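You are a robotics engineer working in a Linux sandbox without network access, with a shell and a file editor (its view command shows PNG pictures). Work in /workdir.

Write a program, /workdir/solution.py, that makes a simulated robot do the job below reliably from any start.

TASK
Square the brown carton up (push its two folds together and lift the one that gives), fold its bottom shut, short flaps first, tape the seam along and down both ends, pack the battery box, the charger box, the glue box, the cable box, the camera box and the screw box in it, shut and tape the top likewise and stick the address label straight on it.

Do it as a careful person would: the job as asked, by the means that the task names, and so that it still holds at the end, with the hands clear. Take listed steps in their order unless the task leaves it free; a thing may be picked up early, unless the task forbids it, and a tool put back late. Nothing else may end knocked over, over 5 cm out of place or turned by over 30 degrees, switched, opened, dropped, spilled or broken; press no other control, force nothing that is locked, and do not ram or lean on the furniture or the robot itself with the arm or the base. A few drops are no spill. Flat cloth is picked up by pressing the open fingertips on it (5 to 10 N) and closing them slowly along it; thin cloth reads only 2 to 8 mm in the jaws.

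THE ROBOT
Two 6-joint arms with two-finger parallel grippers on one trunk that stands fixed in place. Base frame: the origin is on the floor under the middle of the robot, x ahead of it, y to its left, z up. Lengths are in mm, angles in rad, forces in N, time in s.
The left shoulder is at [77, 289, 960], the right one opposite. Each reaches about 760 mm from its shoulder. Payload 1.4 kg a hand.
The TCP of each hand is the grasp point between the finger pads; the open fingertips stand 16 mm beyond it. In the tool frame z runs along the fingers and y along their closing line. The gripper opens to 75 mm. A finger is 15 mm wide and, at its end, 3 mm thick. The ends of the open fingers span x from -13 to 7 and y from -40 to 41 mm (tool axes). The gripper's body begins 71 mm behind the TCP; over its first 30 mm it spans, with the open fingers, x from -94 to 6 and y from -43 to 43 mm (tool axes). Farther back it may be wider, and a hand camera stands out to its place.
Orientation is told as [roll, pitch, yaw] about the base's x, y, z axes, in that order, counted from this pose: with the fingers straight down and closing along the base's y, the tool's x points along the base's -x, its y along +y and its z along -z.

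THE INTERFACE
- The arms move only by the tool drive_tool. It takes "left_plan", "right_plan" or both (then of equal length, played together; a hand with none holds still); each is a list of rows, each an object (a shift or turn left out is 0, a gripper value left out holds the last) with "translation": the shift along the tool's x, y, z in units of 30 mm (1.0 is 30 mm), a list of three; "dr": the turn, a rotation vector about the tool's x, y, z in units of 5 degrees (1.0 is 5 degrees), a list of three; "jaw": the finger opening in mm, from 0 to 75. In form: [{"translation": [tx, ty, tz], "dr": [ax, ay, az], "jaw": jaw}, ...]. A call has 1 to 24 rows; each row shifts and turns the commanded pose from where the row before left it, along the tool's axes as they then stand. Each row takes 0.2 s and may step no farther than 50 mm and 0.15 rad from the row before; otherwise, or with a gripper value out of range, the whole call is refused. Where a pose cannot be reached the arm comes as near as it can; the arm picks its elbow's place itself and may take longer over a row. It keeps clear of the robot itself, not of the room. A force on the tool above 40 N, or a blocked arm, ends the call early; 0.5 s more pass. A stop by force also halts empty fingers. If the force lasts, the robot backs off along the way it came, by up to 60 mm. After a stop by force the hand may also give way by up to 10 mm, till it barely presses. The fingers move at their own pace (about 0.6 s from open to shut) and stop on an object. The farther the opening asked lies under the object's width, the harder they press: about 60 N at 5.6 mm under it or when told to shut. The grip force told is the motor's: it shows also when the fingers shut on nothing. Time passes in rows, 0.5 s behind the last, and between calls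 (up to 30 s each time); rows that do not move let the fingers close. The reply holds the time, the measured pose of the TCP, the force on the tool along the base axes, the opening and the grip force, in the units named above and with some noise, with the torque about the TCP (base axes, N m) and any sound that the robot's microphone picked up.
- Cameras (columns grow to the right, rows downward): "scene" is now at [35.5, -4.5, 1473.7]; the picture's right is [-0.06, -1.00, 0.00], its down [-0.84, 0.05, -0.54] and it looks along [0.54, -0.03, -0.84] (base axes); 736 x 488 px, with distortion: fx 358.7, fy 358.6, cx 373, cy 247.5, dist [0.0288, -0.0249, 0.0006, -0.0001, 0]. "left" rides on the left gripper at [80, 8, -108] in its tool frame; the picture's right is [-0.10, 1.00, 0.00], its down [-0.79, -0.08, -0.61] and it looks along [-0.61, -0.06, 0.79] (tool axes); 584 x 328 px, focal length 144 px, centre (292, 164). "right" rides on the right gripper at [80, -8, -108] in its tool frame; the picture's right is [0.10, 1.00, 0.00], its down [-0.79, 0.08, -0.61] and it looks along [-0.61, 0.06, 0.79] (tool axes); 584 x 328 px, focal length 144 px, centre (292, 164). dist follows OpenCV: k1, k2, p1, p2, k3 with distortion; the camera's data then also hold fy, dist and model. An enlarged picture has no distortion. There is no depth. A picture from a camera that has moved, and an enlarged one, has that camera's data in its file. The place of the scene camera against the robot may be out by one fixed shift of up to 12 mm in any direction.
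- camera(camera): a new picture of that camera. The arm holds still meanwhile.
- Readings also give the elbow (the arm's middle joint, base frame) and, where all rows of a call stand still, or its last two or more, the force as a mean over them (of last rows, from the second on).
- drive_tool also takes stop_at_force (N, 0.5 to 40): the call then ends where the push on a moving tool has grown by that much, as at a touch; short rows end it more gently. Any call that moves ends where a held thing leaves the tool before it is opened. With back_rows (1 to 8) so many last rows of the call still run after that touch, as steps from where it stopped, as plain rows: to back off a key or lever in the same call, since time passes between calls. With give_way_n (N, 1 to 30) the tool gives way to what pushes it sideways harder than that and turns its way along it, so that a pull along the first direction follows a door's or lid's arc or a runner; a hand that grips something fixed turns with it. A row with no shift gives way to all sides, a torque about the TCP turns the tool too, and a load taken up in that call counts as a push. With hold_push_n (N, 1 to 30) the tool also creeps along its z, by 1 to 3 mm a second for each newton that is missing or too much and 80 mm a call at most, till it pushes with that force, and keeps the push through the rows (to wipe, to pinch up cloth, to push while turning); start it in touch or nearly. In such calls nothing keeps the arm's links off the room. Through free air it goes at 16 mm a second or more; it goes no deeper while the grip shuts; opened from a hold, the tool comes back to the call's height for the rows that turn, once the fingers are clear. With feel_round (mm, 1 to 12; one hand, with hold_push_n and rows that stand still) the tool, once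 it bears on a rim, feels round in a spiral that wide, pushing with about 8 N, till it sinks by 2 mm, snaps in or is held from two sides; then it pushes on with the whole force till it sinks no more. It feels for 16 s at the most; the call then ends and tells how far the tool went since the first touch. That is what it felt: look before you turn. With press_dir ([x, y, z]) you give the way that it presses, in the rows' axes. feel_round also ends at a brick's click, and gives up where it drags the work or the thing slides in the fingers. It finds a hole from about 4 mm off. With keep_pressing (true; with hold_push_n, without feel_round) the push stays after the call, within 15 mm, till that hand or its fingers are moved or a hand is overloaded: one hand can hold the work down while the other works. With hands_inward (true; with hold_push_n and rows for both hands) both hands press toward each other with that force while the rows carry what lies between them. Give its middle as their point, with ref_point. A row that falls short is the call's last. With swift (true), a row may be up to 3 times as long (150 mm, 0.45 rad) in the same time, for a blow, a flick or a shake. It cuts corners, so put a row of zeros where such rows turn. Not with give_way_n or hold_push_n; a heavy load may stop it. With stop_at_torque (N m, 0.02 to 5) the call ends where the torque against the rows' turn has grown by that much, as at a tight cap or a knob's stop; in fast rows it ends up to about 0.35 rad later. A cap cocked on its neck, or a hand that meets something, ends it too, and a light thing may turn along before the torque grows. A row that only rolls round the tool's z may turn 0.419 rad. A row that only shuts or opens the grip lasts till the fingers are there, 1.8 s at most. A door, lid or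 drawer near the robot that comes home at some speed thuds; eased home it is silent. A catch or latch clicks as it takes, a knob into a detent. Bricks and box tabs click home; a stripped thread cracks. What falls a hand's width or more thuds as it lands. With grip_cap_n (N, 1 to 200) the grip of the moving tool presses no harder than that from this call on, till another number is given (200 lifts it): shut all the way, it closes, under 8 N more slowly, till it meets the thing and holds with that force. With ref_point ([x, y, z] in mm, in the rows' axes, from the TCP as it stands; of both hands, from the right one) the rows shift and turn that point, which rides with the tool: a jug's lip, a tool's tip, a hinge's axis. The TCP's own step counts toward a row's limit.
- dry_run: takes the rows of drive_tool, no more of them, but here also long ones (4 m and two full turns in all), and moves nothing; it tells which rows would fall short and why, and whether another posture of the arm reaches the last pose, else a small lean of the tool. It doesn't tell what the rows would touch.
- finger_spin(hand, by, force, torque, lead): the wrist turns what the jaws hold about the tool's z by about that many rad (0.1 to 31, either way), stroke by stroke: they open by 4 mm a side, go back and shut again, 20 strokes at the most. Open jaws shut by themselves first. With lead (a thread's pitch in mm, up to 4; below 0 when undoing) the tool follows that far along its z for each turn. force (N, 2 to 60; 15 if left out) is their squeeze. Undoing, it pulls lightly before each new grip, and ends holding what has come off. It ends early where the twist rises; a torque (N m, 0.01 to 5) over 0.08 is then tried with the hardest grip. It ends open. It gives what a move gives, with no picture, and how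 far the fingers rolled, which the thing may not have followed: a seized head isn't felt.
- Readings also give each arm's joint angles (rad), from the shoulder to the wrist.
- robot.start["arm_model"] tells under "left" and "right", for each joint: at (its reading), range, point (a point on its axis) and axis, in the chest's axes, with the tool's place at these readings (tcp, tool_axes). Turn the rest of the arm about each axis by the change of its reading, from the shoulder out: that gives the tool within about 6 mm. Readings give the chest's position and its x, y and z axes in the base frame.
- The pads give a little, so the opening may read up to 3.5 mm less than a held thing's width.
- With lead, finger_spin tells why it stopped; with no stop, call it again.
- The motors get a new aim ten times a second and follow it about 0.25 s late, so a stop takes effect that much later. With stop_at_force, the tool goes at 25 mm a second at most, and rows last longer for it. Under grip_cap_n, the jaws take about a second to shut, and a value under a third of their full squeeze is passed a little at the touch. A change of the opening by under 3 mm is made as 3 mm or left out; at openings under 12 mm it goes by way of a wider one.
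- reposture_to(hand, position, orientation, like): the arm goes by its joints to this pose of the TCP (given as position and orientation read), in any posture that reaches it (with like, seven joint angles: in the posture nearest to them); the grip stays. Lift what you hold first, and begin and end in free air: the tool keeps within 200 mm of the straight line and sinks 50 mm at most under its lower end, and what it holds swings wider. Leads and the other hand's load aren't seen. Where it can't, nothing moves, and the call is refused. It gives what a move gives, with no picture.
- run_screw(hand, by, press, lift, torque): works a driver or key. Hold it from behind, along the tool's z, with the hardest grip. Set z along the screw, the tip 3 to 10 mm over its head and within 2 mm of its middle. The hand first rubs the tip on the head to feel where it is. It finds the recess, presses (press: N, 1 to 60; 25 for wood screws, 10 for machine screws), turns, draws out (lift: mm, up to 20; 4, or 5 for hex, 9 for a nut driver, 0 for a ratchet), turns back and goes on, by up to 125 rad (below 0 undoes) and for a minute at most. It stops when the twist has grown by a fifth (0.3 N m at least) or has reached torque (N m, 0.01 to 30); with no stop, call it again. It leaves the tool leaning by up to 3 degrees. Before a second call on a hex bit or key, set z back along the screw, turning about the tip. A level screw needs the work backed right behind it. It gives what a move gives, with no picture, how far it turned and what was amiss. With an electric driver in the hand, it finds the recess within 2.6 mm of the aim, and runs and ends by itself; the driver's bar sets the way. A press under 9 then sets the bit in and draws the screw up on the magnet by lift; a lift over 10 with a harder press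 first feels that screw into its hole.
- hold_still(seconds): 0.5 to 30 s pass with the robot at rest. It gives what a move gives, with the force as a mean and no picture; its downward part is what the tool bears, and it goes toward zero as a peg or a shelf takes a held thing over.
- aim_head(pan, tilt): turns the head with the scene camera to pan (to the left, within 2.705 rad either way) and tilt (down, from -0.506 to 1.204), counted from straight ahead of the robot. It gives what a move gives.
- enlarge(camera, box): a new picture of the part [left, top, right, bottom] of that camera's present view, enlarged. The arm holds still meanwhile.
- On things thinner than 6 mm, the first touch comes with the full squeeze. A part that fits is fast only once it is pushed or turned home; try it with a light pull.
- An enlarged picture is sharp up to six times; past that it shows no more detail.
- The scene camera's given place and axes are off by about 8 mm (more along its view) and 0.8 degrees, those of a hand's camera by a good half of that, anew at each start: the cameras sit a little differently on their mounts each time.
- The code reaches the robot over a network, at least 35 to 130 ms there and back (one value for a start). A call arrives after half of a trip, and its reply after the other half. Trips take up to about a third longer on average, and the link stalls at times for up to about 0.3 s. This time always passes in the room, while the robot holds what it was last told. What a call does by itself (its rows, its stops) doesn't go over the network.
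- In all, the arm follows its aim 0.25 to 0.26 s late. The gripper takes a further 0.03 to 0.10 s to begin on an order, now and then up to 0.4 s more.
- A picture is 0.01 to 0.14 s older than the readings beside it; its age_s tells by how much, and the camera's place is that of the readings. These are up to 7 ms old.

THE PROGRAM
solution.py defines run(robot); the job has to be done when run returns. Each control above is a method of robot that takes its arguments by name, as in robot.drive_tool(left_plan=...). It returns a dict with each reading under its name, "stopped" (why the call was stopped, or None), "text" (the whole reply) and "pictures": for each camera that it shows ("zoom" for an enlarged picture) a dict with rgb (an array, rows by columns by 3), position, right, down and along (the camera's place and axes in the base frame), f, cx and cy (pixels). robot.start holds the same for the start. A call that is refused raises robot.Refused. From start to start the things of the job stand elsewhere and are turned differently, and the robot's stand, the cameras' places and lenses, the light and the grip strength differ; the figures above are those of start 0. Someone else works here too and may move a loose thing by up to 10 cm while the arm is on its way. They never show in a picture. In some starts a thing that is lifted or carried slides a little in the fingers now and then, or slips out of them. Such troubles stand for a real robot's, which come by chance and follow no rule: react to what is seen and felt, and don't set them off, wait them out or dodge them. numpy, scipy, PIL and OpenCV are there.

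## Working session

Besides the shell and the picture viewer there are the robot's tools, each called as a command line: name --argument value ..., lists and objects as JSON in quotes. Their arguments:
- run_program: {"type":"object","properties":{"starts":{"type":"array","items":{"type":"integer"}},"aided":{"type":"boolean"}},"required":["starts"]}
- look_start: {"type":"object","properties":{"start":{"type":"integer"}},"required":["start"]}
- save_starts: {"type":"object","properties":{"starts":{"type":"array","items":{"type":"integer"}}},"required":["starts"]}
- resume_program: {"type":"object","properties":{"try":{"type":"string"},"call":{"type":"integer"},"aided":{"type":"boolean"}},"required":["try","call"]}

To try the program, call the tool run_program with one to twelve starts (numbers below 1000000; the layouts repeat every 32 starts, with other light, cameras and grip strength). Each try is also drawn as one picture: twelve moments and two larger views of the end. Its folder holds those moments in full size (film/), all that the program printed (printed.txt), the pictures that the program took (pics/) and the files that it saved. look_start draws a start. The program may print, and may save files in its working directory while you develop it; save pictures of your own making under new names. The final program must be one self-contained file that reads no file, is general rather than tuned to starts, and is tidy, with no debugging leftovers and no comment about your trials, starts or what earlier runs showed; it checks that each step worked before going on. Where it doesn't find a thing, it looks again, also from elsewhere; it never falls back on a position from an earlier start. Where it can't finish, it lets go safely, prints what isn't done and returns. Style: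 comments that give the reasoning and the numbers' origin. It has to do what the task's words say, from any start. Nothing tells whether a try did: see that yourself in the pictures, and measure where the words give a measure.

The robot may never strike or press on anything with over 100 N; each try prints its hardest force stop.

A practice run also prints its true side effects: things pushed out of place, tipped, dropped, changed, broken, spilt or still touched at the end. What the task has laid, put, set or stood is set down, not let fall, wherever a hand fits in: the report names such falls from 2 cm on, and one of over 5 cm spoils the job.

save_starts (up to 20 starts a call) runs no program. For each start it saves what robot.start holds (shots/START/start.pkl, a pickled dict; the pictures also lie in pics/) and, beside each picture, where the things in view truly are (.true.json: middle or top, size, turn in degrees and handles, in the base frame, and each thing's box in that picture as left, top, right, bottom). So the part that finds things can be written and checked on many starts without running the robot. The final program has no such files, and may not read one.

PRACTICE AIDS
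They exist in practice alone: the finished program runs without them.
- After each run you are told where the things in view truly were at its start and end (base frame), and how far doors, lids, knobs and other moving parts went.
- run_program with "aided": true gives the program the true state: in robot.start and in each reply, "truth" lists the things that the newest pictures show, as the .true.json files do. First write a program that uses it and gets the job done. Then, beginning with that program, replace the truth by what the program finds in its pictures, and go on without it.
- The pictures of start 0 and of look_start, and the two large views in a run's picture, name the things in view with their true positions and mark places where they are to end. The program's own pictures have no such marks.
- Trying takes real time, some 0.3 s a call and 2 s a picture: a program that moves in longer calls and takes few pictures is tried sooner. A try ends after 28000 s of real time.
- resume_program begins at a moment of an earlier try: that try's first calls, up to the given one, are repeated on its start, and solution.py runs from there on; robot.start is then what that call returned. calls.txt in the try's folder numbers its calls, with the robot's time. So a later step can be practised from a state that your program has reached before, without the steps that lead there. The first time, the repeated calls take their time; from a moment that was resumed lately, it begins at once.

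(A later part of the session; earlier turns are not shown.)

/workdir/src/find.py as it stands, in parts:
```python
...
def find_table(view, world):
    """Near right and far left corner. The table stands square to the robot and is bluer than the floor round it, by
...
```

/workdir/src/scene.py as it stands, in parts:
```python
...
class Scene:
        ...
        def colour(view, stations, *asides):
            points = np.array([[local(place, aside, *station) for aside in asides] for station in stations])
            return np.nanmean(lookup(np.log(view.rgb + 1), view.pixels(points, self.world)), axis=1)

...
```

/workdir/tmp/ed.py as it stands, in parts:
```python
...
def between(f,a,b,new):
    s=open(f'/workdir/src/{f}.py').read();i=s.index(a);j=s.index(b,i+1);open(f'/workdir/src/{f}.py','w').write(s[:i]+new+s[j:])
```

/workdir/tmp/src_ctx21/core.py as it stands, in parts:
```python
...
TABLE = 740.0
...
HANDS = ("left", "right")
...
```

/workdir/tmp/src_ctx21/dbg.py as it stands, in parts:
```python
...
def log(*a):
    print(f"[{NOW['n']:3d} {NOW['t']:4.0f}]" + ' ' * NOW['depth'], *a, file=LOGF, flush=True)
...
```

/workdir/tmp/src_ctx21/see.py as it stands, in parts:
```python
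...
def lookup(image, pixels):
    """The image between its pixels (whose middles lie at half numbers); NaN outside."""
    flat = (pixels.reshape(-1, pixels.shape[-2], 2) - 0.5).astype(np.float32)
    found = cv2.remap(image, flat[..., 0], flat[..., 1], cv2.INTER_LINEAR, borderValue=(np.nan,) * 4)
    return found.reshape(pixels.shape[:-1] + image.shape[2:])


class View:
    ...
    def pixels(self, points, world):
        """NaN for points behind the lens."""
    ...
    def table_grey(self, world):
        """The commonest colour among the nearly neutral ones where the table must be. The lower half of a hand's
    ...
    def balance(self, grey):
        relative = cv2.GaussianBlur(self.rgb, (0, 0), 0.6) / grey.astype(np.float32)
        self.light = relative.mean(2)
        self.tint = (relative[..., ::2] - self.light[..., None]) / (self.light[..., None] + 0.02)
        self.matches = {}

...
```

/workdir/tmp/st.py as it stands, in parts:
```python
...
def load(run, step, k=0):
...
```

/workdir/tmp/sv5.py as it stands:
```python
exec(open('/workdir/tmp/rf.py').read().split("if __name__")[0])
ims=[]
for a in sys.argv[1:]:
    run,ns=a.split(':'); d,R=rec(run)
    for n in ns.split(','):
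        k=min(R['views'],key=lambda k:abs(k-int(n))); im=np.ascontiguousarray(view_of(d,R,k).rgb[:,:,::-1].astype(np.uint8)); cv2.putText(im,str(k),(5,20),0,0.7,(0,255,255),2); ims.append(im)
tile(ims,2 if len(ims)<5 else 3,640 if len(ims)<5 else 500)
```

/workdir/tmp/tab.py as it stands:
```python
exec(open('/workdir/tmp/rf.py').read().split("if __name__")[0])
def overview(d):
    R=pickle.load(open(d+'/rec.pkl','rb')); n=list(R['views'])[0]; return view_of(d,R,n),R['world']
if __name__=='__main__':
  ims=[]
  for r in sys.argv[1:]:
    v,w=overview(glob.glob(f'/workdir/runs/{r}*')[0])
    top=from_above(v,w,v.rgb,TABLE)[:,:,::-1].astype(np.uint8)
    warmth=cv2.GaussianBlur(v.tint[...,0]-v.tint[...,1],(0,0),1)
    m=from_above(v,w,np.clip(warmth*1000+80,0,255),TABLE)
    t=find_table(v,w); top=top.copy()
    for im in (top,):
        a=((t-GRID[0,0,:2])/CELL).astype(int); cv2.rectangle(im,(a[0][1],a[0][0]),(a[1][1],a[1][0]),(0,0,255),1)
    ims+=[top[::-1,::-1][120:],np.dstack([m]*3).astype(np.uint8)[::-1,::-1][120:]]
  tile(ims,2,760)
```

```bash
cd /workdir && cat > tmp/grey2.py <<'E'
import pickle,numpy as np
np.set_printoptions(precision=2,suppress=True,linewidth=200)
S=pickle.load(open('/workdir/tmp/greys.pkl','rb'))
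for cam in ('scene','left','right'):
    rows=[]
    for s,o in S.items():
        c,g=o[cam]
        if len(c)<2000: continue
        b=np.log((c[:,2]+1)/(c[:,0]+1)); gb=np.log(g[2]/g[0])
        rows.append((s,gb,np.mean(b-gb>0.12),np.mean(np.abs(b-gb)<0.12),np.mean(b-gb<-0.35),np.median(b[b-gb<-0.35]),*(np.percentile(b,(75,85,90))-gb)))
    r=np.array(rows); print(cam,len(r),r[0,0],'table b | bluer, table, card shares | card b | p75 p85 p90'); print(np.percentile(r,[0,5,50,95,100],axis=0)[:,1:])
E
python3 -W ignore tmp/grey2.py; sed -n 28,44p src/scene.py; sed -n 8,14p src/scene.py
```

```text
scene 92 19.0 table b | bluer, table, card shares | card b | p75 p85 p90
[[-0.08  0.    0.48  0.19 -0.67 -0.    0.01  0.01]
 [-0.05  0.01  0.52  0.22 -0.65  0.    0.01  0.01]
 [ 0.06  0.03  0.58  0.36 -0.54  0.    0.01  0.02]
 [ 0.15  0.04  0.72  0.43 -0.43  0.01  0.02  0.03]
 [ 0.19  0.07  0.77  0.46 -0.34  0.1   0.11  0.11]]
left 42 1033.0 table b | bluer, table, card shares | card b | p75 p85 p90
[[-0.19  0.    0.33  0.03 -0.88 -0.01  0.    0.01]
 [-0.06  0.01  0.37  0.13 -0.67 -0.    0.01  0.01]
 [ 0.05  0.06  0.61  0.29 -0.55  0.01  0.02  0.03]
 [ 0.13  0.09  0.78  0.6  -0.45  0.02  0.03  0.09]
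 [ 0.22  0.11  0.85  0.64 -0.33  0.04  0.05  0.14]]
right 42 1033.0 table b | bluer, table, card shares | card b | p75 p85 p90
[[-0.08  0.    0.28  0.18 -0.67 -0.01  0.    0.01]
 [-0.05  0.01  0.31  0.26 -0.64 -0.01  0.    0.01]
 [ 0.05  0.04  0.49  0.46 -0.54  0.01  0.02  0.06]
 [ 0.16  0.1   0.65  0.64 -0.43  0.01  0.07  0.11]
 [ 0.2   0.11  0.7   0.7  -0.41  0.02  0.09  0.13]]
    def look(self, camera, box=None):
        if box is None:
            picture = self.robot.camera(camera=camera)["pictures"][camera]
        else:
            picture = self.robot.enlarge(camera=camera, box=box)["pictures"]["zoom"]
        view = View(picture, camera, self.arms.reply)
        # The cameras keep their exposure, so the table's grey is measured once.
        if camera not in self.grey:
            self.grey[camera] = view.table_grey(self.world)
        view.balance(self.grey[camera])
        if camera == "scene":
            view.hide(np.vstack([arm_balls(hand, self.arms.pose(hand), self.arms.width(hand)) for hand in HANDS]), self.world)
        return view

    def look_closer(self, *names):
        """An enlarged scene picture of these things, with 20 px to spare around them."""
        self.overview.q = both(lambda hand: read_joints(self.arms.reply, hand))
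HEAD = ((-0.15, 1.0), (0.2, 1.0), (-0.5, 0.95))
# Fingertip places and leanings from which the left hand looks at the table (mirrored for the right one).
# They turn every joint far enough to tell its zero from the others'.
SURVEY = (((400, 130, 880), (-30, 5, 0, -70)), ((330, 260, 900), (-20, 0, 0, 0)), ((400, 60, 900), (-35, 10, 0, 70)),
          ((430, -20, 900), (-45, 25, 25, 0)), ((350, 120, 900), (-30, 10, -35, 20)), ((450, 60, 930), (-40, 65, 0, 90)),
          ((280, 120, 900), (-45, -12, 0, -30)), ((400, 80, 900), (0, 20, -42, 0)))
# A thing counts as seen when this share of its outline lies on edges of the right colour; less will do where a hand hides some of it.
```

```bash
cd /workdir && python3 - <<'E'
exec(open('tmp/ed.py').read())
between('see','    def table_grey','    def balance','''    def table_grey(self, world):
        """The table's colour. Of the area where it must be, about a tenth at most is bluer and more than a quarter is
        bare, whatever the camera's cast. The lower half of a hand's picture is left out: it shows the black gripper."""
        spots = np.array([[(x, y, TABLE) for x in range(360, 700, 8)] for y in range(-560, 320, 8)])
        rgb = self.rgb[:int(self.centre[1])] if self.name in HANDS else self.rgb
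        colours = lookup(rgb + 1, np.nan_to_num(self.pixels(spots, world), nan=-9)).reshape(-1, 3)
        blue = np.log(colours[:, 2] / colours[:, 0])
        colours = colours[np.abs(blue - np.nanpercentile(blue, 80)) < 0.09] - 1
        grey = np.median(colours, axis=0)
        return np.median(colours[np.abs(colours / grey - 1).max(1) < 0.3], axis=0)

''')
E
cat > tmp/grey3.py <<'E'
import pickle,numpy as np
np.set_printoptions(precision=3,suppress=True,linewidth=200)
S=pickle.load(open('/workdir/tmp/greys.pkl','rb'))
def new(c):
    c=c+1; blue=np.log(c[:,2]/c[:,0]); c=c[np.abs(blue-np.nanpercentile(blue,80))<0.09]-1
    g=np.median(c,axis=0); return np.median(c[np.abs(c/g-1).max(1)<0.3],axis=0)
for cam in ('scene','left','right'):
    rows=[]
    for s,o in S.items():
        c,g=o[cam]
        if len(c)<2000: continue
        r=new(c)/g; rows.append((s,r.mean(),r[0]/r[2],r[1]/r.mean()))
    r=np.array(rows); print(cam,np.percentile(r,[0,5,50,95,100],axis=0)[:,1:].T, r[(np.abs(r[:,1]-1)>0.04)|(np.abs(r[:,2]-1)>0.025)])
E
python3 -W ignore tmp/grey3.py
cat > tmp/a.py <<'E'
exec(open('/workdir/tmp/tab.py').read().split("if __name__=='__main__':\n  ims")[0])
for d in sorted(glob.glob('/workdir/runs/12[56]_*')):
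    v,w=overview(d); v.balance(v.table_grey(w)); print(d[-4:],int(d[-4:])%32,find_table(v,w)[[0,1],[0,1]],end='; ')
E
python3 -W ignore tmp/a.py;  n=$(grep -n '===== pack the charger' runs/126_start1079/log.txt | cut -d: -f1); sed -n "$n,$((n+50))p" runs/126_start1079/log.txt | grep -v "FIT [a-z]* 0.[0-4]"| cut -c1-150 | head -40; sed -n 696,748p src/job.py
```

```text
scene [[0.999 1.    1.001 1.002 1.035]
 [0.906 0.993 0.998 0.999 1.   ]
 [0.99  1.    1.    1.001 1.002]] [[1078.       1.035    0.906    0.99 ]]
left [[0.975 0.997 1.    1.001 1.002]
 [0.96  0.987 0.997 1.    1.002]
 [0.998 0.999 1.    1.003 1.005]] [[1071.       0.975    0.96     0.999]]
right [[0.996 0.999 1.001 1.004 1.009]
 [0.989 0.993 0.998 1.    1.002]
 [0.998 0.999 1.    1.007 1.011]] []
1060 4 [285. 326.]; 1061 5 [234. 329.]; 1062 6 [234. 524.]; 1063 7 [339. 524.]; 1064 8 [291. 425.]; 1065 9 [183. 476.]; 1066 10 [249. 329.]; 1067 11 [225. 479.]; 1068 12 [192. 434.]; 1069 13 [234. 332.]; 1070 14 [186. 374.]; 1071 15 [333. 476.]; 1072 16 [339. 530.]; 1073 17 [291. 476.]; 1074 18 [195. 335.]; 1075 19 [237. 524.]; 1076 20 [237. 332.]; 1077 21 [189. 431.]; 1078 22 [243. 524.]; 1079 23 [240. 389.]; 1080 24 [249. 380.]; 1100 12 [186. 428.]; [427  766] ===== pack the charger box
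[427  766] > pack charger
[428  772]  m24 l:[194 542 984] lag[-42   1   0] P[0 0 0] w0 
[429  772]  m2 l:[150 543 985] lag[ 2  0 -1] P[0 0 0] w0 
[430  772]  FIT carton 0.99 [430] [387.4 -39.4  -0.3  91.9  90.   90.   90.   90.   -0.    0.   -0.2   0.3   3. ] | true 
[430  772]  > take charger
[431  778]   m24 l:[318 276 813] lag[ 3 -1  1] P[0 0 0] w70 
[432  778]   FIT charger 1.00 [432] [323.9 289.8  79.7] | true None
[433  779]   m2 l:[318 273 787] lag[ 3 -1  0] P[0 0 0] w70 
[434  780]   m1 l:[320 273 786] lag[0 0 1] P[0 0 0] w70 
[435  781]   m4 l:[320 273 758] lag[1 0 1] P[0 0 0] w70 
[436  783]   m1 l:[319 273 756] lag[ 1 -1  3] P[0 0 0] w46 
[437  784]   m1 l:[319 273 756] lag[ 1 -1  3] P[0 0 0] w46 
[438  785]   m5 l:[317 273 812] lag[4 0 2] P[0 0 0] w46 
[439  791]  m24 l:[ 368  -34 1001] lag[ 19 -18 -29] P[0 0 0] w46 
[440  792]  m2 l:[383 -52 968] lag[4 0 3] P[0 0 0] w46 
[441  792]  FIT carton 0.87 [441] [387.5 -39.5  -0.3  91.9  90.   90.   90.   90.   -0.    0.   -0.2   0.3   3. ] | true 
[442  792]  m1 l:[386 -54 970] lag[1 2 1] P[0 0 0] w46 
[443  796]  m12 l:[428 -45 800] lag[ 7 -8 11] P[0 0 0] w46 
[444  797]  m3 l:[429 -48 775] lag[ 6 -5  8] P[0 0 0] w46 
[445  798]  m3 l:[431 -48 775] lag[ 4 -4 -4] P[0 0 0] w46 
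[446  799]  m1 l:[435 -48 777] lag[ 0 -5 -6] P[0 0 0] w58 
[447  801]  m6 l:[431 -58 819] lag[-6  5 -7] P[0 0 0] w58 
[448  803]  m9 l:[389 -54 977] lag[-2  3 -5] P[0 0 0] w58 
[450  809]  m24 l:[193 542 985] lag[-42   0  -1] P[0 0 0] w0 
[451  810]  m2 l:[150 544 984] lag[ 2 -2  0] P[0 0 0] w0 
[454  810]  FIT charger 0.53 [454] [726.1 -71.2  16.6] | true None
[454  810]  FIT charger 0.53 [454] [726.1 -71.2  16.6] | true None
[454  810]  EXC pack Failed('the box lies on the table')
[454  810] > back_off
[455  812]  m3 l:[148 545 984] lag[ 2 -1  0] P[0 0 0] w0 r:[ 149 -547  986] lag[1 1 0] P[0 0 0] w0 
[456  813]  m1 l:[148 545 984] lag[ 2 -1  0] P[0 0 0] w0 
[457  814]  m1 r:[ 149 -547  987] lag[ 1  1 -1] P[0 0 0] w0 
[457  814] > pack charger
[458  814]  FIT carton 0.98 [458] [387.  -39.6  -0.4  91.9  90.   90.   90.   90.    0.    0.   -0.2   0.3   3. ] | true 
[458  814]  > park charger
[458  814]   EXC park Failed('the charger lies out of reach')
[458  814]  EXC pack Failed('the charger lies out of reach')
[458  814] > back_off
[459  815]  m3 l:[147 545 984] lag[2 0 0] P[0 0 0] w0 r:[ 148 -547  987] lag[1 0 0] P[0 0 0] w0 
    def pack(self, name):
        arms, scene = self.arms, self.scene
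        if name in self.packed:
            return
        self.check_carton()
        if name not in scene.on_table and not self.holds("left"):
            # It has slipped out of the fingers, maybe over the carton.
            scene.go("left", self.over_carton())
            if scene.sees_inside(name):
                return self.packed.add(name)
        if self.holds("left") and distance(self.carton, self.plan.packing) > 14:
            self.park(name)
        self.move_to(self.plan.packing)
        self.fetch(name)
        grasp = self.held["left"][1]
        scene.go("left", self.over_carton())
        if not self.holds("left"):
            raise Failed("the load was lost on the way")
        with self.in_carton(packing_pose(self.carton, name, grasp)):
            arms.shift("left", -12 * Z, step=4)
            self.let_go("left", 13)
            self.packed.add(name)
        if not scene.sees_inside(name):
            scene.rest()
            if scene.seek(name):
                self.packed.remove(name)
                raise Failed("the box lies on the table")
        elif LANES[name][1]:
            self.centre_in_carton(name, grasp)

    def centre_in_carton(self, name, grasp):
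        """A box that lies on others must keep clear of the short flaps; else it is taken again and slid to the middle."""
        arms, scene = self.arms, self.scene
        for _ in range(2):
            self.check_carton()
            place = self.world[name] = berth(self.carton, name)
            # The near flap hides about half of it.
            scene.locate(name, [scene.look_closer("carton")], (6, 15, 3), play=15, least=0.3)
            off = turn(Z, self.carton[2]) @ Y
            off *= off[:2] @ (self.world[name] - place)[:2]
            if np.linalg.norm(off) < leeway(name, place[3]):
                return
            scene.go("left", self.over_carton(), jaw=BOXES[name][1] + 14)
            with self.in_carton(shifted(packing_pose(self.carton, name, grasp), off)):
                arms.settle("left", within=2, tries=2)
                arms.shift("left", -10 * Z, step=4)
                arms.grip("left", 0, grip_cap_n=40)
                arms.line("left", shifted(arms.pose("left"), 2 * Z - off), step=3)
                arms.settle("left", tries=3)
                arms.grip("left", BOXES[name][1] + 13, grip_cap_n=200)

    # ---- label
```

```bash
cd /workdir && sed -n 14,16p src/scene.py; sed -n 50,144p src/scene.py; grep -n "def sees_inside" -A7 src/scene.py; python3 -W ignore tmp/sv5.py 126_start1079:449,454
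```

```text
# A thing counts as seen when this share of its outline lies on edges of the right colour; less will do where a hand hides some of it.
SEEN, GLIMPSED = 0.5, 0.4


    def aim(self, pan, tilt):
        self.robot.aim_head(pan=pan, tilt=tilt)
        self.overview = self.look("scene")

    def locate(self, name, views, spread=(15, 15, 8), play=25, least=SEEN):
        """Correct a thing's state from these views. False, with the state as it was, if it is not there."""
        before = self.world[name]
        if fit(self.world, views, [name], {name: spread}, (play, 10, 4)) > least:
            return True
        self.world[name] = before
        return False

    def locate_under(self, hand, name):
        """The same with the camera of the hand above it, which hides some of it. Seen from afar, its turn may be
        well off; the gun's about its roll."""
        view, before, pivot = self.look(hand), self.world[name], ROLL * (name == "gun")
        guesses = [vec(*(local(before, *pivot) - turn(Z, before[2] + turned) @ pivot)[:2], before[2] + turned)
                   for turned in (0, 10, -10, 20, -20, 30, -30, 40, -40)]
        found, share = self.either_side_up(name, lambda: self.best_match(name, guesses, view, (15, 15, 8), (15, 10, 4), 0.6))
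        if share > GLIMPSED:
            self.world[name] = found
        return share > GLIMPSED

    def best_match(self, name, guesses, view, spread, plays, enough):
        """The state that fits best when begun from these guesses, the earlier ones first, and its share."""
        best = -1.0
        for guess in guesses:
            trial = {**self.world, name: guess}
            share = fit(trial, [view], [name], {name: spread}, plays)
            if share > best + 0.03:
                best, found = share, trial[name]
            if best > enough:
                break
        return found, best

    def seek(self, name, fresh=True):
        """Seek a flat thing on the whole table, if need be with the head turned elsewhere."""
        for aim in HEAD:
            fresh = fresh or aim != HEAD[0]
            if fresh:
                self.aim(*aim)
            place, score = search(self.overview, self.world, name, (self.on_table | {"board"}) - {name})
            self.world[name] = np.r_[place, self.world[name][3:]]
            found = score > 0.3
            if found:
                view = self.look_closer(name) if fresh else self.overview
                if fresh:
                    self.either_side_up(name, lambda: self.best_match(name, [self.world[name]], view, (25, 25, 12), (40, 10, 4), 1))
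                found = self.locate(name, [view], (25, 25, 12), 40)
            if found:
                break
        if aim != HEAD[0]:
            self.aim(*HEAD[0])
        self.on_table = self.on_table | {name} if found else self.on_table - {name}
        return found

    @staticmethod
    def either_side_up(name, match):
        """The result of a match. A box that has fallen or toppled may lie on its side: if that fits clearly better,
        BOXES is given its size as it lies."""
        found, share = match()
        if name in BOXES and share < 0.8:
            length, width, height = BOXES[name]
            BOXES[name] = length, height, width
            toppled = match()
            if toppled[1] > max(share + 0.15, 0.6):
                return toppled
            BOXES[name] = length, width, height
        return found, share

    def find(self, name, fresh=True):
        if not self.seek(name, fresh):
            raise Failed(f"the {name} is not in sight")

    def moved_boxes(self):
        """The boxes that someone has moved on the table. One that is seen nowhere counts as hidden where it was."""
        before = {name: self.world[name] for name in BOXES if name in self.on_table}
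        view = before and self.look_closer(*before)
        for name, place in before.items():
            if not (self.locate(name, [view]) or self.seek(name)) or np.linalg.norm((self.world[name] - place)[:2]) < 15:
                self.world[name] = place
                self.on_table.add(name)
        return [name for name, place in before.items() if self.world[name] is not place]

    def turn_right_way_round(self, view):
        """The flat carton's upper layer has a dark slot 170 mm from its left fold and 240 from its right one."""
        state = self.world["carton"]

        def darkness(y):
            line = [[local(state, x, y + across, TABLE + 13) for across in range(-9, 10)] for x in (-120, -100, -80, 80, 100, 120)]
            return -np.nanmean(np.min(lookup(view.light, view.pixels(np.array(line), self.world)), axis=1))

        if darkness(-HALF_LONG) > darkness(HALF_LONG - 2 * HALF_WIDE):
            self.world["carton"] = np.r_[local(state, 0, -2 * HALF_WIDE, 0)[:2], wrap(state[2] + 180), state[3:]]
286:    def sees_inside(self, name):
287-        """Whether the left hand, over the open carton, sees that box's colour on 6 square cm of its inside."""
288-        view = self.look("left")
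289-        spots = np.array([[local(self.world["carton"], a, b, TABLE + 30) for a in range(-80, 81, 3)] for b in range(-110, 111, 3)])
290-        like = lookup(view.likeliest(material_of(name)).astype(np.float32), view.pixels(spots, self.world))
291-        return np.sum(like > 0.4) * 3 ** 2 > 600
292-
293-    def sees_tape(self, top):
```

View /workdir/tmp/t.png

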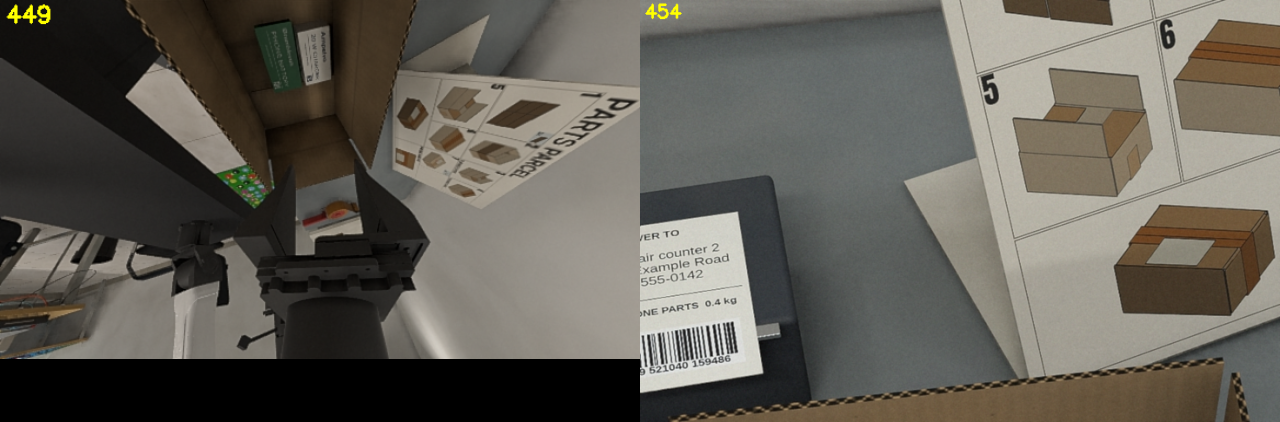

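```bash
cd /workdir && wc -l src/*.py && grep -n "def " src/scene.py src/find.py
```

```text
   245 src/bot.py
   152 src/core.py
   110 src/dbg.py
   119 src/dev.py
    90 src/find.py
   897 src/job.py
   244 src/plan.py
   217 src/poses.py
    97 src/room.py
   310 src/scene.py
   216 src/see.py
   108 src/things.py
  2805 total
src/scene.py:21:    def __init__(self, robot, arms):
src/scene.py:28:    def look(self, camera, box=None):
src/scene.py:42:    def look_closer(self, *names):
src/scene.py:51:    def aim(self, pan, tilt):
src/scene.py:55:    def locate(self, name, views, spread=(15, 15, 8), play=25, least=SEEN):
src/scene.py:63:    def locate_under(self, hand, name):
src/scene.py:74:    def best_match(self, name, guesses, view, spread, plays, enough):
src/scene.py:86:    def seek(self, name, fresh=True):
src/scene.py:108:    def either_side_up(name, match):
src/scene.py:121:    def find(self, name, fresh=True):
src/scene.py:125:    def moved_boxes(self):
src/scene.py:135:    def turn_right_way_round(self, view):
src/scene.py:139:        def darkness(y):
src/scene.py:146:    def survey(self):
src/scene.py:178:    def fixtures(self):
src/scene.py:185:    def block_of(self, name, state=None):
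src/scene.py:193:    def blocks(self, *but):
src/scene.py:196:    def obstacles(self, name):
src/scene.py:200:    def room(self, hand, pose, blocks, push=(0, 0, 0), jaw=0.0, carried=None):
src/scene.py:212:    def go(self, hand, pose, jaw=None, but=()):
src/scene.py:224:        def raised(q, by):
src/scene.py:227:        def rating(route):
src/scene.py:244:    def rest(self, *hands):
src/scene.py:249:    def see_carton(self, *others):
src/scene.py:268:        def on_patch(kind, turned):
src/scene.py:286:    def sees_inside(self, name):
src/scene.py:293:    def sees_tape(self, top):
src/scene.py:301:        def colour(view, stations, *asides):
src/scene.py:305:        def taped(view, stations, glint=math.inf):
src/find.py:11:def from_above(view, world, image, height):
src/find.py:16:def over_table(world):
src/find.py:20:def paint(canvas, corners, grow=0):
src/find.py:28:def patches(mask, least):
src/find.py:35:def find_table(view, world):
src/find.py:42:    def edge(places, profile, low, high):
src/find.py:53:def find_board(view, world):
src/find.py:64:def search(view, world, name, known):
src/find.py:67:    def shape(yaw):
```

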